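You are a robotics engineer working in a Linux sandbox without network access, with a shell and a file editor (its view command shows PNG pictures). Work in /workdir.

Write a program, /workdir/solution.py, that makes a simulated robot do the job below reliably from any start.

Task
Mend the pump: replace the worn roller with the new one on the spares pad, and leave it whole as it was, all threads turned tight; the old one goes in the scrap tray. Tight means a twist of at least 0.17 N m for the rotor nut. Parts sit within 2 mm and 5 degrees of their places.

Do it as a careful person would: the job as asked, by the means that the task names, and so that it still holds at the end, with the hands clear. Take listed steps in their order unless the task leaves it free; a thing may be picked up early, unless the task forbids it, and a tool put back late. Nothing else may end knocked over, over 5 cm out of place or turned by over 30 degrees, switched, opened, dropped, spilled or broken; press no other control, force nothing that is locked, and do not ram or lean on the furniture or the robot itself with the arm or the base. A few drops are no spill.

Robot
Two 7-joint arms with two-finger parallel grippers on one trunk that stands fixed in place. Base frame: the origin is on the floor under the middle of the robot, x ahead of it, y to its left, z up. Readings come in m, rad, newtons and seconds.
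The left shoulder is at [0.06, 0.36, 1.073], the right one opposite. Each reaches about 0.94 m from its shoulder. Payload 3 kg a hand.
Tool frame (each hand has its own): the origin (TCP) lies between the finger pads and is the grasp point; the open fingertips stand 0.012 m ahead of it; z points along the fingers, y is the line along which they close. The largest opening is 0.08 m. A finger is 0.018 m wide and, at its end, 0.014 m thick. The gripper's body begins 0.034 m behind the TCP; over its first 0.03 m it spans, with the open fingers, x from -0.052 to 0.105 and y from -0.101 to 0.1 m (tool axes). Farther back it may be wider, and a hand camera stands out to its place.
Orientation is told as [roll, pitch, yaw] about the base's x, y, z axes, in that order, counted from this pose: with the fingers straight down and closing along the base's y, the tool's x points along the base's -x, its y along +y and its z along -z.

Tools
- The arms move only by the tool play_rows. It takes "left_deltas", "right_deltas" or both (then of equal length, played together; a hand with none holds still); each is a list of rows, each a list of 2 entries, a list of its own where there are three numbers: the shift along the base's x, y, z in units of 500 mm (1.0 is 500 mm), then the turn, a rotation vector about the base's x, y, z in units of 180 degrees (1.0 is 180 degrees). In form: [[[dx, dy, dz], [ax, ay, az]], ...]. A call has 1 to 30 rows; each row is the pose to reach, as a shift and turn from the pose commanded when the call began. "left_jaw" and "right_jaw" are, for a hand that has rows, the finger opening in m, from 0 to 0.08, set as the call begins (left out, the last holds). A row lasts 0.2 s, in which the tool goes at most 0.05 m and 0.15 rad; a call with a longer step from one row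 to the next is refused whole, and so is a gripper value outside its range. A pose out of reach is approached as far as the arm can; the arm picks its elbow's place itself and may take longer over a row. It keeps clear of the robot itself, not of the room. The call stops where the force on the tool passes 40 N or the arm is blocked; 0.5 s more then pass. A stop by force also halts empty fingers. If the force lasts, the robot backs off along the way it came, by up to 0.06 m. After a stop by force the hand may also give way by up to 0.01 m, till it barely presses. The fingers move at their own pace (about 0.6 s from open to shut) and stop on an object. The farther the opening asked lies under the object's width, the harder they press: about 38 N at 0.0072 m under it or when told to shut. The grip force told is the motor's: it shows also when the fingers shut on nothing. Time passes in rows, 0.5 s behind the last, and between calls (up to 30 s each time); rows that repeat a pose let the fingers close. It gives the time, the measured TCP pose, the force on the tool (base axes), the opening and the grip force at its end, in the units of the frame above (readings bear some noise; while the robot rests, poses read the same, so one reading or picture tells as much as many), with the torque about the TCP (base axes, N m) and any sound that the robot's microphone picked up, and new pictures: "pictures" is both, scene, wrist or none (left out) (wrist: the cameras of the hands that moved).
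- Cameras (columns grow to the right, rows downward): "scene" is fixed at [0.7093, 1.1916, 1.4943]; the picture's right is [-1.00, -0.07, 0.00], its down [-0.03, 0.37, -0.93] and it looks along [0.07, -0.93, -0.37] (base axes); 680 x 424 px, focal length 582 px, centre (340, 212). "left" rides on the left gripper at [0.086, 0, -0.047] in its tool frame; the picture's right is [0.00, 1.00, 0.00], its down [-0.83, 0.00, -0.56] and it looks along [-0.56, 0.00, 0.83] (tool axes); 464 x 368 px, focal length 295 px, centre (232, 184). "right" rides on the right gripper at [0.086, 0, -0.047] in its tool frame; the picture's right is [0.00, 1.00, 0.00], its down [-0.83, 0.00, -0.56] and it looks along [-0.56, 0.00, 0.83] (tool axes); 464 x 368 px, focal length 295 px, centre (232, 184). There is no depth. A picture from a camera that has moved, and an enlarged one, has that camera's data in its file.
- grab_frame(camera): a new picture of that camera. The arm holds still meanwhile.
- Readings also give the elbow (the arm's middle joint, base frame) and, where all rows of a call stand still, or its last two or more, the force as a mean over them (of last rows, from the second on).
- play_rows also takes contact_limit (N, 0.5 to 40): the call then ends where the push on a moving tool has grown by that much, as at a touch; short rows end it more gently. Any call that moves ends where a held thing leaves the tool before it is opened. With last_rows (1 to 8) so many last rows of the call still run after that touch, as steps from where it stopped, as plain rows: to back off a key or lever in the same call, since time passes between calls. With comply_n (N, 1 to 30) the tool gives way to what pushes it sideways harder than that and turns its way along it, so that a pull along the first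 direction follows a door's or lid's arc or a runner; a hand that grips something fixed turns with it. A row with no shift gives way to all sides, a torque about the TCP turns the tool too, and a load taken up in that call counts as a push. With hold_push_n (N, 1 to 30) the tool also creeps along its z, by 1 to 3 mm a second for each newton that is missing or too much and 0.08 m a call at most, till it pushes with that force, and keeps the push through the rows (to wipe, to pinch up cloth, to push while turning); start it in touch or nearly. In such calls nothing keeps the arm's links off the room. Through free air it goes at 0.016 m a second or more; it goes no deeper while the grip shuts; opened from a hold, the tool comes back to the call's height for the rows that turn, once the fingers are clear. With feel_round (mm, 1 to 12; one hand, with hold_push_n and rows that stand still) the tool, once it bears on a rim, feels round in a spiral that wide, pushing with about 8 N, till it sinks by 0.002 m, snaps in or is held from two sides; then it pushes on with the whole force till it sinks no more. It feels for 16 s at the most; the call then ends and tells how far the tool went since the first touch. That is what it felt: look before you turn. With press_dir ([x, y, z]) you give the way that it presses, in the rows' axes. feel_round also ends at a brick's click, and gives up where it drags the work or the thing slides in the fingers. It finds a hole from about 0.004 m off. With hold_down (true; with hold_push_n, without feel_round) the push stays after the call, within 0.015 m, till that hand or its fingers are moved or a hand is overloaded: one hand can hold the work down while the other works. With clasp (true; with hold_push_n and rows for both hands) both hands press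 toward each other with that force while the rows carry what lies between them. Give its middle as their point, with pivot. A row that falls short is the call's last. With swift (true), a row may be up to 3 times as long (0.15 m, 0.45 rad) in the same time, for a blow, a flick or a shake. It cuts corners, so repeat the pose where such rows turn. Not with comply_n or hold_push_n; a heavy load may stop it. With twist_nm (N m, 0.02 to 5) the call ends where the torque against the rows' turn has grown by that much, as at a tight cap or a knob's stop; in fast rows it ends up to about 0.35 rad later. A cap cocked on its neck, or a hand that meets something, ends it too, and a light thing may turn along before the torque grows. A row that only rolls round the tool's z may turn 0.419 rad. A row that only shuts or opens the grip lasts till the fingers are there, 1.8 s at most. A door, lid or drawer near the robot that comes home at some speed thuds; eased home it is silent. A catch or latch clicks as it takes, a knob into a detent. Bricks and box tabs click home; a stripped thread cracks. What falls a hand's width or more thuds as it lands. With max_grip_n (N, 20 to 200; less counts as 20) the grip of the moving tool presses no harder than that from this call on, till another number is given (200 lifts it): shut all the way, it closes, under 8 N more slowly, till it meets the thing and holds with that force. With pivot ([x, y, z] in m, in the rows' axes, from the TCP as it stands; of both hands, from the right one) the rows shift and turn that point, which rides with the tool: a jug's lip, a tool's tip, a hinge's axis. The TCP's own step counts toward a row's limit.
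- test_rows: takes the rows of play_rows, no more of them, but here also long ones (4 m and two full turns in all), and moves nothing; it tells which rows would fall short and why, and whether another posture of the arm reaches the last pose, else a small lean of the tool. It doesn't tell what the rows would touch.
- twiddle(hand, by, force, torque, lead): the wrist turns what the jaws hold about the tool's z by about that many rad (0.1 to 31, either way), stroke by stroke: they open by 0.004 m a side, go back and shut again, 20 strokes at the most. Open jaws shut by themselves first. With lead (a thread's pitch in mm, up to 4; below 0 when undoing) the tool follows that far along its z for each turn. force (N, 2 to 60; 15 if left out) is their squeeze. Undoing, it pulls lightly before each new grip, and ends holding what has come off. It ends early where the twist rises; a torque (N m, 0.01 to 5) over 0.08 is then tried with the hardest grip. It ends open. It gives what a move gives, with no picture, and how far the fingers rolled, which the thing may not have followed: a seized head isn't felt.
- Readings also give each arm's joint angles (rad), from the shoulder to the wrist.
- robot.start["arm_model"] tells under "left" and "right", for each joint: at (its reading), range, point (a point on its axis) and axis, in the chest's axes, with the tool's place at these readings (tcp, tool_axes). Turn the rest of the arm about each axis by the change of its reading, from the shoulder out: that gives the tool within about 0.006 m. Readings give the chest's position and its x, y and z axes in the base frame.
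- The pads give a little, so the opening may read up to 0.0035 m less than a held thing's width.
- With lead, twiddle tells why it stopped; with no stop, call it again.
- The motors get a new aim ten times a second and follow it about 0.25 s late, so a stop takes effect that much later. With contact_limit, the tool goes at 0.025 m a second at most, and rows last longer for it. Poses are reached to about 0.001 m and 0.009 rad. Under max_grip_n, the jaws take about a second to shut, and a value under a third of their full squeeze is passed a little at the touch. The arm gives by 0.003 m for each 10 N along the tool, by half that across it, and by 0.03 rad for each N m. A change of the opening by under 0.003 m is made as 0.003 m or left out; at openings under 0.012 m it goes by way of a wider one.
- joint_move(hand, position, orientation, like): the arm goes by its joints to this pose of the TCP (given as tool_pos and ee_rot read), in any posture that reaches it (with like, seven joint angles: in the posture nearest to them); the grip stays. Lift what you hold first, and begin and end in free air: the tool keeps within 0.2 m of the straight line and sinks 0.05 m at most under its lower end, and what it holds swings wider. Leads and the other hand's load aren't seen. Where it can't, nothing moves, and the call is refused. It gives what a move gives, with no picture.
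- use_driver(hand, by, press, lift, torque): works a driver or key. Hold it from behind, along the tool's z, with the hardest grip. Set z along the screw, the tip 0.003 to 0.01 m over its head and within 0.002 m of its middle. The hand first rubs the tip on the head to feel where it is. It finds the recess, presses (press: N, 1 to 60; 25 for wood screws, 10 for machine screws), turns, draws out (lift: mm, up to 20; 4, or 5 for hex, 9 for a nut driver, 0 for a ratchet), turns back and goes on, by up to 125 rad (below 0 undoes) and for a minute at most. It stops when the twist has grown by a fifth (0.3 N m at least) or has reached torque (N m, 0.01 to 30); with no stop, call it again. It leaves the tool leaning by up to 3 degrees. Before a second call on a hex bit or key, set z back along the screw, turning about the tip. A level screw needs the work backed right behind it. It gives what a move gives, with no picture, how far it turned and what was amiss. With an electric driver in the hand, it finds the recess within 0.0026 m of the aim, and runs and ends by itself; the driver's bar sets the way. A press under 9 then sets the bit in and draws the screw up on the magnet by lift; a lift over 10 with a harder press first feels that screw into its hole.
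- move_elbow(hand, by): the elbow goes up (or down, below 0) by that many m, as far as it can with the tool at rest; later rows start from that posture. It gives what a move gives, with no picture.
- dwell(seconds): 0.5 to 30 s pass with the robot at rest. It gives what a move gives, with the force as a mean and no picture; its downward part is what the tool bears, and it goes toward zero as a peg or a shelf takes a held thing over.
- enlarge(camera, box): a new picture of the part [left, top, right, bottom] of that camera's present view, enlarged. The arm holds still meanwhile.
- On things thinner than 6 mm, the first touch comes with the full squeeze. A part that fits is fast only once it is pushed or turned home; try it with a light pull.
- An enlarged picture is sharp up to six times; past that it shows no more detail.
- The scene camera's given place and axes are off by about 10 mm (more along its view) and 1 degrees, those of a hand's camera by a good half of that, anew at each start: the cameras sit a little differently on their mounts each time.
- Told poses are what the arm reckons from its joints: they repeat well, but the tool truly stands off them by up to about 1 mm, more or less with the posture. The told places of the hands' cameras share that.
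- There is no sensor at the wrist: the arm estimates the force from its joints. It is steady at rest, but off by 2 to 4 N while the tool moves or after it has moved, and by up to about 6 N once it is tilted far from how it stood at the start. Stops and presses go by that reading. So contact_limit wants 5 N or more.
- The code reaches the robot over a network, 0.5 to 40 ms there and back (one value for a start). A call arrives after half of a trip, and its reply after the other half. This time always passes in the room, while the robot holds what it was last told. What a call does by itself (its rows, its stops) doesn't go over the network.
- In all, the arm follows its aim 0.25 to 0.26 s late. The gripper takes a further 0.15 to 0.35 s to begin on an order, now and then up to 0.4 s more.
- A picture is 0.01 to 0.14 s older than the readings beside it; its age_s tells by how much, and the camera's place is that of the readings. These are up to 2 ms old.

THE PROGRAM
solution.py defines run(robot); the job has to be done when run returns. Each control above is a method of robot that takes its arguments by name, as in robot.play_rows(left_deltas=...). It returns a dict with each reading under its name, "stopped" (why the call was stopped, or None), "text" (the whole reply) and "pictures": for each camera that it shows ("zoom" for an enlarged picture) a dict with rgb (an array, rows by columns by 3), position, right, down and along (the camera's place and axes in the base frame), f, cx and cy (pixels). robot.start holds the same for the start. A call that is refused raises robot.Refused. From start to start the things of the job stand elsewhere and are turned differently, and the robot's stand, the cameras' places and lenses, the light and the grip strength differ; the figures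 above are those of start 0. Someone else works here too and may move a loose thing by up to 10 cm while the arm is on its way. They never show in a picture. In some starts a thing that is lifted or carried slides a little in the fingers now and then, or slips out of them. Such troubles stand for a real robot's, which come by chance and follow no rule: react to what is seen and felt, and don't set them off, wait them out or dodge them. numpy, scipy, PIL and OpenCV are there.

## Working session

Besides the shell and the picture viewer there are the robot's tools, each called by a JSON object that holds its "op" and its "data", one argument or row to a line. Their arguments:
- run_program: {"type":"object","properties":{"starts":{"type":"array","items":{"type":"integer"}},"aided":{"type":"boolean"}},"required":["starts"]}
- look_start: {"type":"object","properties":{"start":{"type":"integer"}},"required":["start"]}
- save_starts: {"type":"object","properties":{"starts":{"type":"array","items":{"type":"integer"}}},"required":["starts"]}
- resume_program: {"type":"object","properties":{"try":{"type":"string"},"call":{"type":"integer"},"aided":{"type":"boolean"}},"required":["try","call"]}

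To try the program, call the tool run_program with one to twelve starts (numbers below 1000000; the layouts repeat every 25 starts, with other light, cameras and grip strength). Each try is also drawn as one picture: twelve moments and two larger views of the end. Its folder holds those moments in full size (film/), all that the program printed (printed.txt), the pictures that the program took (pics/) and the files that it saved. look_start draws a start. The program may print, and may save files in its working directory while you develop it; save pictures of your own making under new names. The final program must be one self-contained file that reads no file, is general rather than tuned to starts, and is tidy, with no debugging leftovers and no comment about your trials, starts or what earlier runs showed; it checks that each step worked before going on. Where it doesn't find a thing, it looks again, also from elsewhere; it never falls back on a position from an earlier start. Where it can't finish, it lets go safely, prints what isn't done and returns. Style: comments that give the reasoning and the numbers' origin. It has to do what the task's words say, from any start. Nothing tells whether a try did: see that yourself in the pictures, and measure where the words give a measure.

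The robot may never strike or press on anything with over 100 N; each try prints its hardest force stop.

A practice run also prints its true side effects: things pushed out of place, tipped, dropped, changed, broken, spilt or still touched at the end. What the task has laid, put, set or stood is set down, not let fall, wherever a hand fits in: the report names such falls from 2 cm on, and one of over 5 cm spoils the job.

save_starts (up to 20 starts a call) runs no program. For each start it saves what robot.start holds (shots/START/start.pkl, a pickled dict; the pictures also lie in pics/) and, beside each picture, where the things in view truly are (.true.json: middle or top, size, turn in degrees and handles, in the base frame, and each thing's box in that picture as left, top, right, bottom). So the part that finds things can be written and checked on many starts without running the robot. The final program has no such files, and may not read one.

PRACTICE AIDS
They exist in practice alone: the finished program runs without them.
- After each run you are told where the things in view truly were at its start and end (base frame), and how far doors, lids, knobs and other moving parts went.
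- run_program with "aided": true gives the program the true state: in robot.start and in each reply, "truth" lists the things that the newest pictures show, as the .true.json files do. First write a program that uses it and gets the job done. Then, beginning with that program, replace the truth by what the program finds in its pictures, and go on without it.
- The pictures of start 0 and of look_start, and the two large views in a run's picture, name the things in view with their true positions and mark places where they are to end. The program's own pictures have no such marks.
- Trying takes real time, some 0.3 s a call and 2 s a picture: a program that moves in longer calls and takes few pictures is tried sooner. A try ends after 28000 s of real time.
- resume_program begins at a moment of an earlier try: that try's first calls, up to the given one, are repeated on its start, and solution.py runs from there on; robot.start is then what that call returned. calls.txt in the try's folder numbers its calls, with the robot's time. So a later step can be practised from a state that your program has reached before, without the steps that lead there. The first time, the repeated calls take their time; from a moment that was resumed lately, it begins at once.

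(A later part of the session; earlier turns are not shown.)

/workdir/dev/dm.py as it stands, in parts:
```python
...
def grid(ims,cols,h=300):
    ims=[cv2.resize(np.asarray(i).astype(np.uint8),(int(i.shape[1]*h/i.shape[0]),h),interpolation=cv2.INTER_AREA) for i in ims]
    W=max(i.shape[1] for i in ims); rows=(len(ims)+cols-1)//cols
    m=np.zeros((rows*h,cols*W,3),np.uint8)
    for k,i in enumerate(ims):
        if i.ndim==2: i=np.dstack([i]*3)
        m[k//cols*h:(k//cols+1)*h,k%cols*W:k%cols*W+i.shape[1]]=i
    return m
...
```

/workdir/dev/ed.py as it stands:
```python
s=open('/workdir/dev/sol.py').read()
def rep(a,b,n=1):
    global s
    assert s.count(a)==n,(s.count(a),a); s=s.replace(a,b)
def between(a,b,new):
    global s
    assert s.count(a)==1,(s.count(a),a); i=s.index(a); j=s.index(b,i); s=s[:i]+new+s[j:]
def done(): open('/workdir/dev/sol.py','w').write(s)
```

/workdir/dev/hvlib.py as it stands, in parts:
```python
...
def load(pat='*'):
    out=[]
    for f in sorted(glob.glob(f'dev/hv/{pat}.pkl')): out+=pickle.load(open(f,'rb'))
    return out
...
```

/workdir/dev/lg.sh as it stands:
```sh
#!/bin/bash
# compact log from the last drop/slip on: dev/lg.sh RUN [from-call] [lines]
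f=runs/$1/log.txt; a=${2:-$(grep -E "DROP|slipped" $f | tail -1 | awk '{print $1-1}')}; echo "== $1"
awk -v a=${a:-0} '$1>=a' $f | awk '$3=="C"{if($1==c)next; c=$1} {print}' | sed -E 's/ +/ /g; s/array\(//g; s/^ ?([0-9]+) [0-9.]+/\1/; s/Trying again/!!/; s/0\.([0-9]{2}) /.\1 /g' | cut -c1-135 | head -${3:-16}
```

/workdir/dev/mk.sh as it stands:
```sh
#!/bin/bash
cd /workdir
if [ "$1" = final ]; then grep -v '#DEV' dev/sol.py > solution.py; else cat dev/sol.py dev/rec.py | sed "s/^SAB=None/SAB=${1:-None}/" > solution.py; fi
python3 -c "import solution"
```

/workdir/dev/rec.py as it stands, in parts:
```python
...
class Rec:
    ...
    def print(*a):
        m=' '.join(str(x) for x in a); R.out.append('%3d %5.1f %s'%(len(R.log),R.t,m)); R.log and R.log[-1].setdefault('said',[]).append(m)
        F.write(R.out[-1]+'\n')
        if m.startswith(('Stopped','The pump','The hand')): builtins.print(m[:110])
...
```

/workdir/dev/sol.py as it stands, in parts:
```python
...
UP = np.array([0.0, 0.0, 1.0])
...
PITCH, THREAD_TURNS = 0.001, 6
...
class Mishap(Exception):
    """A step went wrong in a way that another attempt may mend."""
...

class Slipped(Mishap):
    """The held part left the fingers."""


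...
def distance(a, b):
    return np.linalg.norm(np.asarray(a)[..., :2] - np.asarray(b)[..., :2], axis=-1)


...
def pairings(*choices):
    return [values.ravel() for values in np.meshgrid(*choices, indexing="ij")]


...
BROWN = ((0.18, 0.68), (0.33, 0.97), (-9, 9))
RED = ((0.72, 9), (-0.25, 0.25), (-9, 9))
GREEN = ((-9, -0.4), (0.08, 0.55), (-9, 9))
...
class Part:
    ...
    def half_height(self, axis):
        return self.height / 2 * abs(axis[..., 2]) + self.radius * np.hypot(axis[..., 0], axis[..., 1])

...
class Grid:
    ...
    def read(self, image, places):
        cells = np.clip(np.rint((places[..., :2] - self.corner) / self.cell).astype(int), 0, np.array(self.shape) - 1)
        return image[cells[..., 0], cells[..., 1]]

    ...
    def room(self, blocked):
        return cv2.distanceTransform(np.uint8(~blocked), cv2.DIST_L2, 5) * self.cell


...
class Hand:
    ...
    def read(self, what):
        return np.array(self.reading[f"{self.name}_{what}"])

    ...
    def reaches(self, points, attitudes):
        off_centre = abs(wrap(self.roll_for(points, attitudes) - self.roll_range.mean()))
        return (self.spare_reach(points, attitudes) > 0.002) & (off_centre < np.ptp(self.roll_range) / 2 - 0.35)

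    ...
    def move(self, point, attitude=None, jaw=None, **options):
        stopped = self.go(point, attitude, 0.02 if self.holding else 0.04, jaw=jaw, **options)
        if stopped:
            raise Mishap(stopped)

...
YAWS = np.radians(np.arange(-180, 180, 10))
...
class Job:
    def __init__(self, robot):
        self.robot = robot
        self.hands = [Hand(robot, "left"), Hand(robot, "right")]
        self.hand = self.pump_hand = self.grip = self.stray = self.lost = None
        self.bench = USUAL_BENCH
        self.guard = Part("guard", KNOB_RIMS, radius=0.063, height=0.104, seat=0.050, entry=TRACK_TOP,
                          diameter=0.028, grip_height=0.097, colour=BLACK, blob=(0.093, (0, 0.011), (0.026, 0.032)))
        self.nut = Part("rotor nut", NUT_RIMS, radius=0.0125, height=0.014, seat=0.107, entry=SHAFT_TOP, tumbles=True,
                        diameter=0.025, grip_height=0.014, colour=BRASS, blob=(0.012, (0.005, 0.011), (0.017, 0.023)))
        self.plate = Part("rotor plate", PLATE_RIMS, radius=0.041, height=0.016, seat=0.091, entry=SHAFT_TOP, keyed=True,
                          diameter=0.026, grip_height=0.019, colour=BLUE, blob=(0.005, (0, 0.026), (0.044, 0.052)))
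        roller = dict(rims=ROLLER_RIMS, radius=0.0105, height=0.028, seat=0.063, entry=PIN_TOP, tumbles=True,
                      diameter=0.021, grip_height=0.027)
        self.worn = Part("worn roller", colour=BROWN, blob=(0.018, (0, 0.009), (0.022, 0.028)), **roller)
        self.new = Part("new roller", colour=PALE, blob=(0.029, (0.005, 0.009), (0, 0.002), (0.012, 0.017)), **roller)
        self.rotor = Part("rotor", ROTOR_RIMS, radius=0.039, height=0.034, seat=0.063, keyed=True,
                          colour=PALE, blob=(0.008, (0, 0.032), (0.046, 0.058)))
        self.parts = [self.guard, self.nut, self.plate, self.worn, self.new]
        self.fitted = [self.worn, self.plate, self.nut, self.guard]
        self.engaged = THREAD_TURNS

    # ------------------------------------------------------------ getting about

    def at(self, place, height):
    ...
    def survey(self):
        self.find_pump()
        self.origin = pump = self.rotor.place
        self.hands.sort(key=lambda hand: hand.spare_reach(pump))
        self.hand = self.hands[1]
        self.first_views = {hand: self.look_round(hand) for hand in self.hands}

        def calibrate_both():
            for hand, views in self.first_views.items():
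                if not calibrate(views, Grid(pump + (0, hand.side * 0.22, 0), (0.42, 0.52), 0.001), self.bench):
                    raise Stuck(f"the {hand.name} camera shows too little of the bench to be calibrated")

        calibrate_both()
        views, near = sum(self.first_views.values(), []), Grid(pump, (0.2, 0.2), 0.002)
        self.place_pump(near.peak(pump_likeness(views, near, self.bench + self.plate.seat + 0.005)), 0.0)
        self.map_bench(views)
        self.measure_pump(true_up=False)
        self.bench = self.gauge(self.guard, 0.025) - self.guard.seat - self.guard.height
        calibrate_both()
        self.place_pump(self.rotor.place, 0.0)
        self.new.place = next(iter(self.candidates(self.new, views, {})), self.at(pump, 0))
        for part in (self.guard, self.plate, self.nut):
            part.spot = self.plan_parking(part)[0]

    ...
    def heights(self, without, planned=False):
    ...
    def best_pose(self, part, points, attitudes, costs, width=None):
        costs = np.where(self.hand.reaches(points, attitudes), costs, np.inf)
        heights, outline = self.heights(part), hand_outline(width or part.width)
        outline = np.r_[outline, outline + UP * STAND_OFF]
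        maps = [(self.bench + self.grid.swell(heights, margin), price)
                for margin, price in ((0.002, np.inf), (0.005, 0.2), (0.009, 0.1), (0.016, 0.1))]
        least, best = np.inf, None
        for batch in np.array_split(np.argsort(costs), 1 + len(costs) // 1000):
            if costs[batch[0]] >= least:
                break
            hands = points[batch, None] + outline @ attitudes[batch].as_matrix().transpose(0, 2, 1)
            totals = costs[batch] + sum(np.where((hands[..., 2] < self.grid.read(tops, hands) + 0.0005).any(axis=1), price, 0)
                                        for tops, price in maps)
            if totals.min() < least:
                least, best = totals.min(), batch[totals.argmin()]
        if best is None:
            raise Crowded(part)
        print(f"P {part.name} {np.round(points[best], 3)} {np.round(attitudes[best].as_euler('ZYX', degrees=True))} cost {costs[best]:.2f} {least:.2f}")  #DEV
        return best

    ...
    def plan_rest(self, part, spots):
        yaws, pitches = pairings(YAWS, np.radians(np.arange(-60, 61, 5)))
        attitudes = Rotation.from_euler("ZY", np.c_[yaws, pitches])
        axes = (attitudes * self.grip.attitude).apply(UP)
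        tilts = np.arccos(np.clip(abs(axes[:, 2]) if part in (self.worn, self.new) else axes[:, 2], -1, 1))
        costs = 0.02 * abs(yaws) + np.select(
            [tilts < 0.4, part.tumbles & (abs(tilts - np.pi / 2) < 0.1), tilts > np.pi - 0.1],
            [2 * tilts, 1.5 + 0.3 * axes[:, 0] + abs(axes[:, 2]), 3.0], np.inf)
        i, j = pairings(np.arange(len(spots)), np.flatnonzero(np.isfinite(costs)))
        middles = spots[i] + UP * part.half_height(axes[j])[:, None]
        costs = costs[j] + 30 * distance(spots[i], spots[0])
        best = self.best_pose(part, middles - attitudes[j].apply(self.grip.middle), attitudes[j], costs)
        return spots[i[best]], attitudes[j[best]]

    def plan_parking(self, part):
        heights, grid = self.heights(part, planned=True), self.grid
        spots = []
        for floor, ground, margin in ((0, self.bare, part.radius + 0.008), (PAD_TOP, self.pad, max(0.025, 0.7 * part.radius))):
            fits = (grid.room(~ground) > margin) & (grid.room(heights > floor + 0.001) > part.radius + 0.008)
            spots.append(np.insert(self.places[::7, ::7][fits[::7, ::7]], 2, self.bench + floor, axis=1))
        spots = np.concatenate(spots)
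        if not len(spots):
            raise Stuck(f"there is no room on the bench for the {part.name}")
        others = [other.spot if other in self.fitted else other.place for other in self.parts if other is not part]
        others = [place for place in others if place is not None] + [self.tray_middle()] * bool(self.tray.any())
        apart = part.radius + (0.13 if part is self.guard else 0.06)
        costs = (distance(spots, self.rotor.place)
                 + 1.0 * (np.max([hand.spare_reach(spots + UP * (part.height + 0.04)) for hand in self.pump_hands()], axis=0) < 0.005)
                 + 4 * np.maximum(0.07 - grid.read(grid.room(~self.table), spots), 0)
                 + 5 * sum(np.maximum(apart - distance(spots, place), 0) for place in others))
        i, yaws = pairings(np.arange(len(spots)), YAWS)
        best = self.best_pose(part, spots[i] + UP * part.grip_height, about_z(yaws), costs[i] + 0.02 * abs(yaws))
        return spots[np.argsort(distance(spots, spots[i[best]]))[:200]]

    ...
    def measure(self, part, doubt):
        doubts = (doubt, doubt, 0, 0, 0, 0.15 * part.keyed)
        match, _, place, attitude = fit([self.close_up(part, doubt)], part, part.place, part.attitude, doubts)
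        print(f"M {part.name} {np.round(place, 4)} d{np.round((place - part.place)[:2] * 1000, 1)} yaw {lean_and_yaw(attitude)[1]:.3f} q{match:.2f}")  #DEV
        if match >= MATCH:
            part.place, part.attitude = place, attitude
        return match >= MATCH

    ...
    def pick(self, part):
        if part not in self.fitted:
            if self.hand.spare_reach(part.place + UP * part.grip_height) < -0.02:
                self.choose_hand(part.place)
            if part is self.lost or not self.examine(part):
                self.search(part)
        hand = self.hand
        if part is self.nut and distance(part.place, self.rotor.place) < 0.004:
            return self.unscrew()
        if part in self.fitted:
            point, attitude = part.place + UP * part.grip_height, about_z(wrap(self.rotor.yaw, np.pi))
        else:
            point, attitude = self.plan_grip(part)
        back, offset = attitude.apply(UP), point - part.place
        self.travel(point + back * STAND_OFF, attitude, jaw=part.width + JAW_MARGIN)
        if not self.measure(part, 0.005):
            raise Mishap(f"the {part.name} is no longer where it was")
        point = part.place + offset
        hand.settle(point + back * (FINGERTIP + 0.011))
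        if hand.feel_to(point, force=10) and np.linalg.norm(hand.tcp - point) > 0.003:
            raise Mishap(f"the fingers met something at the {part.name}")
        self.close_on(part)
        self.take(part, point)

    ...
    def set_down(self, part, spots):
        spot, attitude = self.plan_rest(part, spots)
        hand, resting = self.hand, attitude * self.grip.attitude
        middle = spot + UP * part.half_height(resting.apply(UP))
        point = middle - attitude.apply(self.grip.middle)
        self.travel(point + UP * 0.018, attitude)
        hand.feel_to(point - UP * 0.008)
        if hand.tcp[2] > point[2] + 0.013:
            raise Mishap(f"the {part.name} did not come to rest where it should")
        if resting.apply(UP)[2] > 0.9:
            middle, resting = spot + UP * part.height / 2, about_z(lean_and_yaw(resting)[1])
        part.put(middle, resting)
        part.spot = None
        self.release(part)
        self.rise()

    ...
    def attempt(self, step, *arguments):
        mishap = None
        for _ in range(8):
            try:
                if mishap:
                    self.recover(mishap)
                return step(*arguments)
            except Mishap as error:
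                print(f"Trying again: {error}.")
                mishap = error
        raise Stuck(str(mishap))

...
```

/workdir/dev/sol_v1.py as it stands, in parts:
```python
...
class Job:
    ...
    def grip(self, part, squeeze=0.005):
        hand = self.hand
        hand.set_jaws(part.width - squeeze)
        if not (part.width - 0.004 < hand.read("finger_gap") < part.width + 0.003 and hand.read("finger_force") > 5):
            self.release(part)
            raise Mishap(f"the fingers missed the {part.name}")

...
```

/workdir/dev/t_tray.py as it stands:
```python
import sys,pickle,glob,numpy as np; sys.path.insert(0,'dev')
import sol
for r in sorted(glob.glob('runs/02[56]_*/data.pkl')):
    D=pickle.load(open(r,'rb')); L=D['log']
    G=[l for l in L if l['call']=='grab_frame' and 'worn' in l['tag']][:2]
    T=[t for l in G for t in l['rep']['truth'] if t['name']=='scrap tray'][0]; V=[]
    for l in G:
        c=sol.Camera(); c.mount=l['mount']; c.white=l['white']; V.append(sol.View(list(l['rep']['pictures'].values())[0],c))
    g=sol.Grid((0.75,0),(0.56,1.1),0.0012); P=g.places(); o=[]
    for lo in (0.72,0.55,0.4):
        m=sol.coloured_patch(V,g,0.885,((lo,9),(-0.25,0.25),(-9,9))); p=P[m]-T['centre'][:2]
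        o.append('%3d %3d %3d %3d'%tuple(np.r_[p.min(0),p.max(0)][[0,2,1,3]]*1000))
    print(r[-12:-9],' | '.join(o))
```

```bash
cd /workdir; python3 - <<'E'
exec(open('/workdir/dev/ed.py').read())
rep("RED = ((0.72, 9), (-0.25, 0.25), (-9, 9))","RED = ((0.72, 9), (-0.25, 0.7), (-9, 9))")
rep('''class Slipped(Mishap):''','''class Bumped(Mishap):
    """The hand met something on its way."""


class Slipped(Mishap):''')
rep("""        if stopped:
            raise Mishap(stopped)""","""        if stopped:
            raise Bumped(stopped)""")
rep('raise Mishap(f"the fingers met something','raise Bumped(f"the fingers met something')
rep('raise Mishap(f"the {part.name} did not come to rest','raise Bumped(f"the {part.name} did not come to rest')
rep("""        self.engaged = THREAD_TURNS

""","""        self.engaged = THREAD_TURNS
        self.bumps, self.missed_at = [], np.zeros(3)

""")
rep("""        costs = np.where(self.hand.reaches(points, attitudes), costs, np.inf)
""","""        costs = np.where(self.hand.reaches(points, attitudes), costs, np.inf)
        for point, attitude in self.bumps:
            alike = abs((attitude.inv() * attitudes).as_matrix()[:, 1, 1]) > 0.8
            costs += 0.6 * (alike & (np.linalg.norm(points - point, axis=1) < 0.06))
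""")
rep("""        hand = self.hand
        if isinstance(mishap, Slipped):""","""        hand = self.hand
        if isinstance(mishap, Bumped):
            self.bumps.append((hand.tcp, hand.attitude))
        if isinstance(mishap, Slipped):""")
rep("""        if not self.measure(part, 0.005):
            raise Mishap(f"the {part.name} is no longer where it was")""","""        if not self.measure(part, 0.005) and np.linalg.norm(part.middle - self.missed_at) > 0.003:
            self.missed_at = part.middle
            raise Mishap(f"the {part.name} is no longer where it was")""")
between("""        costs = 0.02 * abs(yaws) + np.select(""","""        best = self.best_pose(part, middles""",
"""        upright = tilts < (0.6 if part is self.nut else 0.4)
        lying = part.tumbles & (abs(tilts - np.pi / 2) < 0.27)
        costs = 0.02 * abs(yaws) + np.select([upright, lying, tilts > np.pi - 0.1],
                                             [2 * tilts, 1.8 + 0.3 * axes[:, 0] + 2 * abs(axes[:, 2]), 4], np.inf)
        i, j = pairings(np.arange(len(spots)), np.flatnonzero(np.isfinite(costs)))
        middles = spots[i] + UP * part.half_height(axes[j])[:, None]
        room_ahead = self.grid.read(self.grid.room(self.heights(part) > 0.03), middles + 0.08 * axes[j])
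        costs = costs[j] + 30 * distance(spots[i], spots[0]) + 15 * lying[j] * np.maximum(0.08 - room_ahead, 0)
""")
rep("""        i, yaws = pairings(np.arange(len(spots)), YAWS)
""","""        if self.hand.holding and not self.grip.straight:
            costs += 4 * np.maximum(0.13 - grid.read(grid.room(heights > 0.03), spots), 0)
        i, yaws = pairings(np.arange(len(spots)), YAWS)
""")
rep("""        mishap = None
        for _ in range(8):""","""        mishap = None
        for _ in range(12):""")
done()
E
sed -i 's/for lo in (0.72,0.55,0.4)/for lo in (0.72,)/; s/(-0.25,0.25)/(-0.25,0.7)/' dev/t_tray.py; python3 dev/t_tray.py | paste - - - -
```

```text
150 -46  52 -56  56	151 -46  50 -57  53	152 -48  49 -54  56	153 -48  49 -56  54
154 -47  49 -56  55	156 -48  49 -57  54	157 -48  50 -54  56	158 -48  50 -57  55
159 -48  51 -57  55	160 -48  50 -56  55	161 -47  49 -56  54	155 -47  52 -57  54
159 -48  50 -56  53	162 -48  51 -54  57	163 -48  51 -55  57	164 -48  50 -57  54
165 -46  52 -57  54	166 -48  51 -55  55	167 -48  50 -55  55	168 -49  48 -56  55
169 -48  50 -56  55	170 -48  49 -55  55	171 -46  51 -57  53	
```

```bash
cd /workdir; dev/mk.sh; cat > dev/sum.sh <<'E'
#!/bin/bash
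# one line of mishaps per start
for f in runs/$1_*/log.txt; do echo -n "${f:14:3}: "; grep -E "Trying|DROP|Stopped|Error" $f | sed -E 's/^ *([0-9]+) +[0-9.]+ /\1 /; s/Trying again: (the )?//; s/(rotor|new) //; s/has to be set down.*/REGRIP/; s/slipped out.*/SLIP/; s/is no longer.*/MOVED/; s/DROP.*//; s/\.$//' | awk 'NF>1' | cut -c1-50 | tr '\n' ';'; echo; done
E
chmod +x dev/sum.sh
```

```text
(no output)
```

{"op": "run_program", "data": {
  "starts": [164,167,172,173,174,175,176,177,178,179,180,181],
  "aided": true
}}

```text
start 164: the program ran to its end; ended at 714 s after 439 calls; force stops 0; side effects: none; picture: runs/027_start164/film.png
truly, at the start (base frame, m): roller middle [0.717, 0.144, 0.947], turned -90.0 degrees; roller middle [0.717, 0.096, 0.947], turned -90.0 degrees; roller middle [0.761, 0.404, 0.884], turned -140.0 degrees; rotor plate middle [0.696, 0.12, 0.969], turned -90.0 degrees; rotor nut middle [0.703, 0.12, 0.984], turned -90.0 degrees; pump guard middle [0.703, 0.12, 0.972], turned -90.0 degrees; worn roller middle [0.675, 0.12, 0.947], turned -90.0 degrees; scrap top [0.668, -0.08, 0.874], turned -90.0 degrees; spares pad middle [0.658, 0.3, 0.871], turned -90.0 degrees; scrap tray middle [0.668, -0.08, 0.882], turned -90.0 degrees
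truly, at the end (base frame, m): roller middle [0.675, 0.12, 0.947], turned -103.0 degrees; rotor plate middle [0.696, 0.12, 0.969], turned -90.0 degrees; pump guard middle [0.703, 0.12, 0.972], turned -90.0 degrees; worn roller middle [0.67, -0.082, 0.888], turned -89.0 degrees; scrap top [0.668, -0.08, 0.874], turned -90.0 degrees; spares pad middle [0.658, 0.3, 0.871], turned -90.0 degrees
truly, parts that move: left lab cupboard door turns from 0 (shut) to 108 (open) degrees: 0 at the start, 0 to 0 on the way, 0 at the end; right lab cupboard door turns from 0 (shut) to 108 (open) degrees: 0 at the start, 0 to 0 on the way, 0 at the end
The pump is mended.

start 167: the program ran to its end; ended at 608 s after 365 calls; force stops 0; side effects: none; picture: runs/027_start167/film.png
truly, at the start (base frame, m): roller middle [0.717, 0.044, 0.947], turned -90.0 degrees; roller middle [0.717, -0.004, 0.947], turned -90.0 degrees; roller middle [0.737, 0.264, 0.884], turned 170.0 degrees; rotor plate middle [0.696, 0.02, 0.969], turned -90.0 degrees; rotor nut middle [0.703, 0.02, 0.984], turned -90.0 degrees; pump guard middle [0.703, 0.02, 0.972], turned -90.0 degrees; worn roller middle [0.675, 0.02, 0.947], turned -90.0 degrees; scrap top [0.668, -0.18, 0.874], turned -90.0 degrees; scrap tray middle [0.668, -0.18, 0.882], turned -90.0 degrees; spares pad middle [0.658, 0.2, 0.871], turned -90.0 degrees; peristaltic pump middle [0.695, 0.02, 0.93], turned -90.0 degrees
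truly, at the end (base frame, m): roller middle [0.717, 0.044, 0.947], turned -90.0 degrees; roller middle [0.675, 0.02, 0.947], turned 80.0 degrees; rotor plate middle [0.696, 0.02, 0.969], turned -90.0 degrees; rotor nut middle [0.703, 0.02, 0.984], turned -146.0 degrees; pump guard middle [0.703, 0.02, 0.972], turned -90.0 degrees; worn roller middle [0.67, -0.18, 0.888], turned -89.0 degrees; scrap top [0.668, -0.18, 0.874], turned -90.0 degrees
truly, parts that move: left lab cupboard door turns from 0 (shut) to 108 (open) degrees: 0 at the start, 0 to 0 on the way, 0 at the end; right lab cupboard door turns from 0 (shut) to 108 (open) degrees: 0 at the start, 0 to 0 on the way, 0 at the end
The pump is mended.

start 172: the program ran to its end; ended at 603 s after 362 calls; force stops 0; side effects: none; picture: runs/027_start172/film.png
truly, at the start (base frame, m): roller middle [0.817, 0.144, 0.947], turned -90.0 degrees; roller middle [0.817, 0.096, 0.947], turned -90.0 degrees; roller middle [0.83, 0.359, 0.884], turned 130.0 degrees; rotor plate middle [0.796, 0.12, 0.969], turned -90.0 degrees; rotor nut middle [0.803, 0.12, 0.984], turned -90.0 degrees; pump guard middle [0.803, 0.12, 0.972], turned -90.0 degrees; worn roller middle [0.775, 0.12, 0.947], turned -90.0 degrees; scrap top [0.768, -0.08, 0.874], turned -90.0 degrees; spares pad middle [0.758, 0.3, 0.871], turned -90.0 degrees; peristaltic pump middle [0.795, 0.12, 0.93], turned -90.0 degrees
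truly, at the end (base frame, m): roller middle [0.817, 0.144, 0.947], turned -90.0 degrees; roller middle [0.817, 0.096, 0.947], turned -90.0 degrees; roller middle [0.775, 0.12, 0.947], turned 42.0 degrees; rotor plate middle [0.796, 0.12, 0.969], turned -90.0 degrees; rotor nut middle [0.803, 0.12, 0.984], turned 168.0 degrees; pump guard middle [0.803, 0.12, 0.972], turned -90.0 degrees; worn roller middle [0.773, -0.079, 0.888], turned -90.0 degrees; scrap top [0.768, -0.08, 0.874], turned -90.0 degrees
truly, parts that move: left lab cupboard door turns from 0 (shut) to 108 (open) degrees: 0 at the start, 0 to 0 on the way, 0 at the end; right lab cupboard door turns from 0 (shut) to 108 (open) degrees: 0 at the start, 0 to 0 on the way, 0 at the end
The pump is mended.

start 173: the program ran to its end; ended at 560 s after 342 calls; force stops 0; side effects: none; picture: runs/027_start173/film.png
truly, at the start (base frame, m): roller middle [0.717, 0.144, 0.947], turned -90.0 degrees; roller middle [0.717, 0.096, 0.947], turned -90.0 degrees; roller middle [0.733, 0.246, 0.884], turned -133.0 degrees; rotor plate middle [0.696, 0.12, 0.969], turned -90.0 degrees; rotor nut middle [0.703, 0.12, 0.984], turned -90.0 degrees; pump guard middle [0.703, 0.12, 0.972], turned -90.0 degrees; worn roller middle [0.675, 0.12, 0.947], turned -90.0 degrees; scrap top [0.668, -0.08, 0.874], turned -90.0 degrees; scrap tray middle [0.668, -0.08, 0.882], turned -90.0 degrees
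truly, at the end (base frame, m): roller middle [0.717, 0.144, 0.947], turned -90.0 degrees; roller middle [0.717, 0.096, 0.947], turned -90.0 degrees; roller middle [0.675, 0.12, 0.947], turned -43.0 degrees; rotor plate middle [0.696, 0.12, 0.969], turned -90.0 degrees; rotor nut middle [0.703, 0.12, 0.984], turned 168.0 degrees; pump guard middle [0.703, 0.12, 0.972], turned -90.0 degrees; worn roller middle [0.671, -0.08, 0.888], turned -90.0 degrees; scrap top [0.669, -0.08, 0.874], turned -90.0 degrees; spares pad middle [0.658, 0.3, 0.871], turned -90.0 degrees
truly, parts that move: left lab cupboard door turns from 0 (shut) to 108 (open) degrees: 0 at the start, 0 to 0 on the way, 0 at the end; right lab cupboard door turns from 0 (shut) to 108 (open) degrees: 0 at the start, 0 to 0 on the way, 0 at the end
The pump is mended.

start 174: the program ran to its end; ended at 644 s after 384 calls; force stops 0; side effects: none; picture: runs/027_start174/film.png
truly, at the start (base frame, m): roller middle [0.717, 0.044, 0.947], turned -90.0 degrees; roller middle [0.717, -0.004, 0.947], turned -90.0 degrees; roller middle [0.773, 0.141, 0.884], turned 175.0 degrees; rotor plate middle [0.696, 0.02, 0.969], turned -90.0 degrees; rotor nut middle [0.703, 0.02, 0.984], turned -90.0 degrees; pump guard middle [0.703, 0.02, 0.972], turned -90.0 degrees; worn roller middle [0.675, 0.02, 0.947], turned -90.0 degrees; scrap top [0.668, -0.18, 0.874], turned -90.0 degrees; scrap tray middle [0.668, -0.18, 0.882], turned -90.0 degrees
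truly, at the end (base frame, m): roller middle [0.717, 0.044, 0.947], turned -90.0 degrees; roller middle [0.675, 0.02, 0.947], turned -86.0 degrees; rotor plate middle [0.696, 0.02, 0.969], turned -90.0 degrees; rotor nut middle [0.703, 0.02, 0.984], turned 169.0 degrees; pump guard middle [0.703, 0.02, 0.972], turned -90.0 degrees; worn roller middle [0.67, -0.18, 0.888], turned -90.0 degrees; scrap top [0.668, -0.18, 0.874], turned -90.0 degrees
truly, parts that move: left lab cupboard door turns from 0 (shut) to 108 (open) degrees: 0 at the start, 0 to 0 on the way, 0 at the end; right lab cupboard door turns from 0 (shut) to 108 (open) degrees: 0 at the start, 0 to 0 on the way, 0 at the end
The pump is mended.

start 175: the program ran to its end; ended at 229 s after 145 calls; force stops 0; side effects: none; picture: runs/027_start175/film.png
truly, at the start (base frame, m): roller middle [0.817, 0.144, 0.947], turned -90.0 degrees; roller middle [0.817, 0.096, 0.947], turned -90.0 degrees; roller middle [0.851, 0.29, 0.884], turned 70.0 degrees; rotor plate middle [0.796, 0.12, 0.969], turned -90.0 degrees; rotor nut middle [0.803, 0.12, 0.984], turned -90.0 degrees; pump guard middle [0.803, 0.12, 0.972], turned -90.0 degrees; worn roller middle [0.775, 0.12, 0.947], turned -90.0 degrees; scrap top [0.768, -0.08, 0.874], turned -90.0 degrees
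truly, at the end (base frame, m): roller middle [0.817, 0.144, 0.947], turned -90.0 degrees; roller middle [0.851, 0.29, 0.884], turned 70.0 degrees; rotor plate middle [0.796, 0.12, 0.969], turned -90.0 degrees; rotor nut middle [0.803, 0.12, 0.984], turned -90.0 degrees; pump guard middle [0.803, 0.12, 0.973], turned -90.0 degrees; worn roller middle [0.775, 0.12, 0.947], turned -90.0 degrees; scrap top [0.768, -0.08, 0.874], turned -90.0 degrees
Stopped: the guard is not to be found. Not done: take the guard off; undo the rotor nut; take the rotor plate

start 176: the program ran to its end; ended at 601 s after 358 calls; force stops 0; side effects: none; picture: runs/027_start176/film.png
truly, at the start (base frame, m): roller middle [0.717, -0.006, 0.947], turned -90.0 degrees; roller middle [0.717, -0.054, 0.947], turned -90.0 degrees; roller middle [0.753, 0.168, 0.884], turned -36.0 degrees; rotor plate middle [0.696, -0.03, 0.969], turned -90.0 degrees; rotor nut middle [0.703, -0.03, 0.984], turned -90.0 degrees; pump guard middle [0.703, -0.03, 0.972], turned -90.0 degrees; worn roller middle [0.675, -0.03, 0.947], turned -90.0 degrees; scrap top [0.668, -0.23, 0.874], turned -90.0 degrees; scrap tray middle [0.668, -0.23, 0.882], turned -90.0 degrees; peristaltic pump middle [0.695, -0.03, 0.93], turned -90.0 degrees
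truly, at the end (base frame, m): roller middle [0.717, -0.006, 0.947], turned -90.0 degrees; roller middle [0.675, -0.03, 0.947], turned -36.0 degrees; rotor plate middle [0.696, -0.03, 0.969], turned -90.0 degrees; rotor nut middle [0.703, -0.03, 0.984], turned 161.0 degrees; pump guard middle [0.703, -0.03, 0.972], turned -90.0 degrees; worn roller middle [0.669, -0.23, 0.888], turned -90.0 degrees; scrap top [0.669, -0.23, 0.874], turned -90.0 degrees
truly, parts that move: left lab cupboard door turns from 0 (shut) to 108 (open) degrees: 0 at the start, 0 to 0 on the way, 0 at the end; right lab cupboard door turns from 0 (shut) to 108 (open) degrees: 0 at the start, 0 to 0 on the way, 0 at the end
The pump is mended.

start 177: the program ran to its end; ended at 609 s after 357 calls; force stops 0; side effects: none; picture: runs/027_start177/film.png
truly, at the start (base frame, m): roller middle [0.817, 0.144, 0.947], turned -90.0 degrees; roller middle [0.817, 0.096, 0.947], turned -90.0 degrees; roller middle [0.744, 0.235, 0.884], turned -115.0 degrees; rotor plate middle [0.796, 0.12, 0.969], turned -90.0 degrees; rotor nut middle [0.803, 0.12, 0.984], turned -90.0 degrees; pump guard middle [0.803, 0.12, 0.972], turned -90.0 degrees; worn roller middle [0.775, 0.12, 0.947], turned -90.0 degrees; scrap top [0.768, -0.08, 0.874], turned -90.0 degrees; spares pad middle [0.758, 0.3, 0.871], turned -90.0 degrees
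truly, at the end (base frame, m): roller middle [0.817, 0.144, 0.947], turned -90.0 degrees; roller middle [0.817, 0.095, 0.947], turned -90.0 degrees; roller middle [0.775, 0.12, 0.947], turned -55.0 degrees; rotor plate middle [0.796, 0.12, 0.969], turned -90.0 degrees; rotor nut middle [0.803, 0.12, 0.984], turned 176.0 degrees; pump guard middle [0.803, 0.12, 0.972], turned -90.0 degrees; worn roller middle [0.771, -0.079, 0.888], turned -87.0 degrees; scrap top [0.768, -0.08, 0.874], turned -90.0 degrees
truly, parts that move: left lab cupboard door turns from 0 (shut) to 108 (open) degrees: 0 at the start, 0 to 0 on the way, 0 at the end; right lab cupboard door turns from 0 (shut) to 108 (open) degrees: 0 at the start, 0 to 0 on the way, 0 at the end
The pump is mended.

start 178: the program ran to its end; ended at 679 s after 461 calls; force stops 0; side effects: none; picture: runs/027_start178/film.png
truly, at the start (base frame, m): roller middle [0.717, 0.144, 0.947], turned -90.0 degrees; roller middle [0.717, 0.096, 0.947], turned -90.0 degrees; roller middle [0.786, 0.242, 0.884], turned 120.0 degrees; rotor plate middle [0.696, 0.12, 0.969], turned -90.0 degrees; rotor nut middle [0.703, 0.12, 0.984], turned -90.0 degrees; pump guard middle [0.703, 0.12, 0.972], turned -90.0 degrees; worn roller middle [0.675, 0.12, 0.947], turned -90.0 degrees; scrap top [0.668, -0.08, 0.874], turned -90.0 degrees; scrap tray middle [0.668, -0.08, 0.882], turned -90.0 degrees; peristaltic pump middle [0.695, 0.12, 0.93], turned -90.0 degrees; spares pad middle [0.658, 0.3, 0.871], turned -90.0 degrees
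truly, at the end (base frame, m): roller middle [0.717, 0.144, 0.947], turned -90.0 degrees; roller middle [0.675, 0.12, 0.947], turned -110.0 degrees; rotor plate middle [0.696, 0.12, 0.97], turned -91.0 degrees; rotor nut middle [0.835, 0.168, 0.877], turned -66.0 degrees; pump guard middle [0.659, 0.496, 0.922], turned -90.0 degrees; worn roller middle [0.669, -0.081, 0.888], turned -89.0 degrees; scrap top [0.668, -0.08, 0.874], turned -90.0 degrees; spares pad middle [0.658, 0.3, 0.871], turned -90.0 degrees
truly, parts that move: left lab cupboard door turns from 0 (shut) to 108 (open) degrees: 0 at the start, 0 to 0 on the way, 0 at the end; right lab cupboard door turns from 0 (shut) to 108 (open) degrees: 0 at the start, 0 to 0 on the way, 0 at the end
Stopped: the arm fell short of its pose. Not done: refit and tighten the rotor nut; refit the guard.

start 179: the program ran to its end; ended at 809 s after 490 calls; force stops 0; side effects: none; picture: runs/027_start179/film.png
truly, at the start (base frame, m): roller middle [0.767, -0.006, 0.947], turned -90.0 degrees; roller middle [0.767, -0.054, 0.947], turned -90.0 degrees; roller middle [0.747, -0.146, 0.884], turned 105.0 degrees; rotor plate middle [0.746, -0.03, 0.969], turned -90.0 degrees; rotor nut middle [0.753, -0.03, 0.984], turned -90.0 degrees; pump guard middle [0.753, -0.03, 0.972], turned -90.0 degrees; worn roller middle [0.725, -0.03, 0.947], turned -90.0 degrees; scrap top [0.718, -0.23, 0.874], turned -90.0 degrees; scrap tray middle [0.718, -0.23, 0.882], turned -90.0 degrees; spares pad middle [0.708, 0.15, 0.871], turned -90.0 degrees
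truly, at the end (base frame, m): roller middle [0.767, -0.006, 0.947], turned -90.0 degrees; roller middle [0.767, -0.054, 0.947], turned -90.0 degrees; roller middle [0.725, -0.03, 0.947], turned 26.0 degrees; rotor plate middle [0.746, -0.03, 0.969], turned -90.0 degrees; rotor nut middle [0.753, -0.03, 0.984], turned 162.0 degrees; pump guard middle [0.753, -0.03, 0.972], turned -89.0 degrees; worn roller middle [0.715, -0.223, 0.888], turned -101.0 degrees; scrap top [0.711, -0.22, 0.874], turned -89.0 degrees
truly, parts that move: right lab cupboard door turns from 0 (shut) to 108 (open) degrees: 0 at the start, 0 to 0 on the way, 0 at the end
The pump is mended.

start 180: the program ran to its end; ended at 694 s after 422 calls; force stops 0; side effects: none; picture: runs/027_start180/film.png
truly, at the start (base frame, m): roller middle [0.767, 0.144, 0.947], turned -90.0 degrees; roller middle [0.767, 0.096, 0.947], turned -90.0 degrees; roller middle [0.673, 0.226, 0.884], turned 121.0 degrees; rotor plate middle [0.746, 0.12, 0.969], turned -90.0 degrees; rotor nut middle [0.753, 0.12, 0.984], turned -90.0 degrees; pump guard middle [0.753, 0.12, 0.972], turned -90.0 degrees; worn roller middle [0.725, 0.12, 0.947], turned -90.0 degrees; scrap top [0.718, -0.08, 0.874], turned -90.0 degrees; scrap tray middle [0.718, -0.08, 0.882], turned -90.0 degrees
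truly, at the end (base frame, m): roller middle [0.767, 0.096, 0.947], turned -90.0 degrees; roller middle [0.725, 0.12, 0.947], turned 162.0 degrees; rotor plate middle [0.746, 0.12, 0.969], turned -90.0 degrees; rotor nut middle [0.753, 0.12, 0.984], turned -66.0 degrees; pump guard middle [0.753, 0.12, 0.972], turned -91.0 degrees; worn roller middle [0.718, -0.079, 0.888], turned -90.0 degrees; scrap top [0.718, -0.08, 0.874], turned -90.0 degrees
truly, parts that move: left lab cupboard door turns from 0 (shut) to 108 (open) degrees: 0 at the start, 0 to 0 on the way, 0 at the end; right lab cupboard door turns from 0 (shut) to 108 (open) degrees: 0 at the start, 0 to 0 on the way, 0 at the end; top lab drawer unit drawer slides from 0 (shut) to 445 (open) mm: 0 at the start, 0 to 0 on the way, 0 at the end
The pump is mended.

start 181: the program ran to its end; ended at 614 s after 367 calls; force stops 0; side effects: none; picture: runs/027_start181/film.png
truly, at the start (base frame, m): roller middle [0.767, 0.144, 0.947], turned -90.0 degrees; roller middle [0.767, 0.096, 0.947], turned -90.0 degrees; roller middle [0.665, 0.224, 0.884], turned 156.0 degrees; rotor plate middle [0.746, 0.12, 0.969], turned -90.0 degrees; rotor nut middle [0.753, 0.12, 0.984], turned -90.0 degrees; pump guard middle [0.753, 0.12, 0.972], turned -90.0 degrees; worn roller middle [0.725, 0.12, 0.947], turned -90.0 degrees; scrap top [0.718, -0.08, 0.874], turned -90.0 degrees; spares pad middle [0.708, 0.3, 0.871], turned -90.0 degrees
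truly, at the end (base frame, m): roller middle [0.767, 0.144, 0.947], turned -90.0 degrees; roller middle [0.767, 0.096, 0.947], turned -90.0 degrees; roller middle [0.725, 0.12, 0.947], turned -173.0 degrees; rotor plate middle [0.746, 0.12, 0.969], turned -90.0 degrees; rotor nut middle [0.753, 0.12, 0.984], turned 166.0 degrees; pump guard middle [0.753, 0.12, 0.972], turned -89.0 degrees; worn roller middle [0.72, -0.08, 0.888], turned -90.0 degrees; scrap top [0.718, -0.08, 0.874], turned -90.0 degrees
truly, parts that move: left lab cupboard door turns from 0 (shut) to 108 (open) degrees: 0 at the start, 0 to 0 on the way, 0 at the end; right lab cupboard door turns from 0 (shut) to 108 (open) degrees: 0 at the start, 0 to 0 on the way, 0 at the end
The pump is mended.
```

```bash
cd /workdir; dev/sum.sh 027
```

```text
164: 121 nut SLIP;208 roller REGRIP;382 guard SLIP;
167: 
172: 
173: 
174: 187 roller stopped 32 mm short of its seat;
175: 45 pump is not quite where it was;57 guard SLIP;143 Stopped: the guard is not to be found. Not don;
176: 
177: 
178: 177 roller SLIP;198 fingers missed the roller;305 arm fell short of its pose;319 arm fell short of its pose;333 arm fell short of its pose;347 arm fell short of its pose;361 arm fell short of its pose;375 arm fell short of its pose;389 arm fell short of its pose;403 arm fell short of its pose;417 arm fell short of its pose;431 arm fell short of its pose;445 arm fell short of its pose;459 arm fell short of its pose;459 Stopped: the arm fell short of its pose. Not d;
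179: 129 plate SLIP;358 guard SLIP;382 guard MOVED;390 guard MOVED;413 guard SLIP;433 guard MOVED;
180: 110 nut SLIP;366 guard SLIP;
181: 
```

```bash
cd /workdir; dev/lg.sh 027_start175 28 26; dev/lg.sh 027_start178 285 10; dev/lg.sh 027_start179 358 32 | grep -v " P "; dev/lg.sh 027_start174 170 9
```

```text
== 027_start175
34 M guard [0.8021 0.1185 .92 ] d[ 4.1 -5.5] yaw 0.000 q0.83
37 G guard 1.0232 None
38 C new roller [0.849 0.288 0.869] 0.46
38 P guard [0.766 0.464 0.966] [0. 0. 0.] cost .35 0.35
38 P rotor plate [.75 0.296 0.891] [10. 0. 0.] cost .20 0.20
38 P rotor nut [0.817 0.355 0.883] [10. 0. 0.] cost .24 0.24
40 M guard [0.8023 .12 0.9192] d[0.1 1.5] yaw 0.000 q0.40
45 E guard 88:20 ([0.8026, 0.1184, 0.9712]), [0., 0., 1.]))
45 true [0.803, 0.12, 0.972] tilt 0 yaw -90.0 ok
45 !!: the pump is not quite where it was.
47 M guard [0.8022 0.1193 0.9192] d[-0.3 0.9] yaw 0.000 q0.75
49 M guard [0.8032 0.1185 0.9192] d[ 0.9 -0.8] yaw 0.000 q0.79
49 true [-.46 .39 0.02]
51 M guard [0.802 0.1187 0.9192] d[-0.7 -0.2] yaw 0.000 q0.79
57 !!: the guard slipped out of the fingers.
65 C guard [ .63 -0.147 0.884] 0.59
69 E guard 0:7 0:7 False
69 true [0.803, 0.12, 0.973] tilt 0 yaw -90.0 REJECTED
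73 E guard 0:6 0:6 False
73 true [0.803, 0.12, 0.973] tilt 0 yaw -90.0 REJECTED
77 E guard 0:6 0:6 False
77 true [0.803, 0.12, 0.973] tilt 0 yaw -90.0 REJECTED
81 E guard 0:6 0:6 False
81 true [0.803, 0.12, 0.973] tilt 0 yaw -90.0 REJECTED
85 E guard 12:6 0:7 False
85 true [0.803, 0.12, 0.973] tilt 0 yaw -90.0 REJECTED
== 027_start178
285 L rotor plate 0.0 0.0
291 G rotor plate 0.9778 None
295 M rotor plate [0.7018 0.1208 0.9611] d[-0.3 -0.2] yaw -0.016 q0.64
299 E rotor nut 95:24/56:17 ([0.8372, 0.1703, 0.8771]), [0., 0., 1.]))
299 true [0.835, 0.168, 0.877] tilt 0 yaw -66.0 ok
299 P rotor nut [0.837 .17 0.884] [-170. 0. 0.] cost .34 0.34
302 M rotor nut [0.8344 0.1696 0.8701] d[-2.8 -0.6] yaw 1.759 q0.96
305 !!: the arm fell short of its pose.
309 M rotor plate [0.7014 0.1207 0.9611] d[-0.3 -0.1] yaw -0.008 q0.61
313 E rotor nut 94:24/57:17 ([0.8377, 0.1703, 0.8771]), [0., 0., 1.]))
== 027_start179
358 !!: the guard slipped out of the fingers.
366 C guard [ 0.628 -0.113 0.871] 0.56
370 E guard 0:7 0:7 False
370 true [0.813, -0.346, 0.922] tilt 0 yaw -90.0 REJECTED
374 E guard 0:10 0:11 False
374 true [0.813, -0.346, 0.922] tilt 0 yaw -90.0 REJECTED
378 E guard 46:11 60:11 ([ 0.714 , -0.4896, 1.0492]), [-0.22, 0.62, 0.75]))
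378 true [0.813, -0.346, 0.922] tilt 0 yaw -90.0 ok
382 M guard [ 0.719 -0.5012 1.0101] d[-6.5 20.7] yaw 0.021 q0.00
382 !!: the guard is no longer where it was.
387 E guard 37:8 58:10 ([ 0.7013, -0.4729, 1.039 ]), [-0.05, 0.16, 0.99]))
387 true [0.813, -0.346, 0.922] tilt 0 yaw -90.0 ok
390 M guard [ 0.7075 -0.4767 0.9877] d[3.8 4.4] yaw 0.021 q0.24
390 !!: the guard is no longer where it was.
395 E guard 41:10 56:11 False
395 true [0.813, -0.346, 0.922] tilt 0 yaw -90.0 REJECTED
401 C guard [ 0.804 -0.351 0.871] 0.55
405 E guard 78:22 ([ 0.8134, -0.3447, 0.9234]), [0., 0., 1.]))
405 true [0.813, -0.346, 0.922] tilt 0 yaw -90.0 ok
408 M guard [ 0.8133 -0.3446 0.8714] d[-0. 0.1] yaw 0.021 q0.91
413 !!: the guard slipped out of the fingers.
421 C guard [ 0.634 -0.354 0.871] 0.57
425 E guard 24:7 37:8 False
425 true [0.81, -0.33, 0.922] tilt 0 yaw -88.0 REJECTED
429 E guard 25:5 66:10 ([ 0.7298, -0.4768, 1.0197]), [-0.14, 0.58, 0.8 ]))
429 true [0.81, -0.33, 0.922] tilt 0 yaw -88.0 ok
433 M guard [ 0.7148 -0.4977 0.9781] d[-22.4 9.4] yaw 0.034 q0.00
433 !!: the guard is no longer where it was.
== 027_start174
171 M rotor [0.7035 0.0189 0.9335] d[ 0.4 -0.8] yaw 0.005 q0.89
175 E new roller 92:26 ([0.7731, 0.1413, 0.8845]), [0., 0., 1.]))
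175 true [0.773, 0.141, 0.884] tilt 0 yaw 175.0 ok
175 P new roller [0.773 0.141 0.898] [-90. 0. 0.] cost .31 0.31
178 M new roller [0.7726 0.1418 0.8705] d[-0.5 0.5] yaw 0.000 q0.90
187 L new roller 32.7 32.2
187 !!: the new roller stopped 32 mm short of its seat.
188 P new roller [0.658 0.136 0.898] [-60. 0. 0.] cost .15 0.15
188 P new roller [0.658 0.136 0.898] [-60. 0. 0.] cost .02 0.02
```

```bash
cd /workdir; grep -E "^ *(366|401|421) .* C " runs/027_start179/log.txt | cut -c11- | tr '\n' ';'; echo; python3 - <<'E'
import pickle,numpy as np
L=pickle.load(open('runs/027_start178/data.pkl','rb'))['log']
for l in L[299:305]:
    r=l['rep']; print(l['call'],r.get('stopped'),r['left_tool_pos'],r['left_ee_rot'],r['left_joint angles'])
print(L[304]['rep']['text'][:300])
import sys; sys.path.insert(0,'dev'); import sol
D=pickle.load(open('runs/027_start178/data.pkl','rb')); print(D['start']['arm_model']['left']['range'])
for run,a,b in (('027_start174',168,187),('026_start162',212,234)):
    L=pickle.load(open('runs/%s/data.pkl'%run,'rb'))['log']; print(run,[s for l in L for s in l.get('said',[]) if s.startswith('true')])
    for l in L[a:b]:
        r=l['rep']; h='left' if 'left_deltas' in l['args'] or l['args'].get('camera')=='left' else 'right'
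        if l['call']=='play_rows' and r[h+'_finger_gap']<0.04: print(h,r[h+'_tool_pos'],r[h+'_ee_rot'],r[h+'_finger_gap'],r[h+'_wrist_force'],(r['stopped'] or '')[:12])
E
```

```text
C guard [ 0.628 -0.113  0.871] 0.56;C guard [ 0.639 -0.159  0.901] 0.55;C guard [ 0.721 -0.486  0.981] 0.53;C guard [ 0.639 -0.205  0.901] 0.49;C guard [ 0.636 -0.394  0.886] 0.49;C guard [ 0.804 -0.351  0.871] 0.55;C guard [ 0.776 -0.502  0.871] 0.41;C guard [ 0.721 -0.489  0.951] 0.37;C guard [ 0.594 -0.276  0.886] 0.35;C guard [ 0.594 -0.246  0.871] 0.34;C guard [ 0.634 -0.354  0.871] 0.57;C guard [ 0.738 -0.463  0.951] 0.55;C guard [ 0.75  -0.487  0.921] 0.54;C guard [ 0.634 -0.14   0.871] 0.47;C guard [ 0.633 -0.328  0.871] 0.44;
play_rows None [0.8069, 0.1644, 1.0231] [-0.011, -0.012, 0.171] [2.859, -1.297, -1.613, 0.878, -1.332, 1.696, 0.778]
play_rows None [0.811, 0.1659, 1.0032] [0.003, -0.017, -0.441] [2.855, -1.325, -1.62, 0.888, -1.354, 1.67, 0.168]Traceback (most recent call last):
  File "<stdin>", line 4, in <module>
KeyError: 'left_tool_pos'
```

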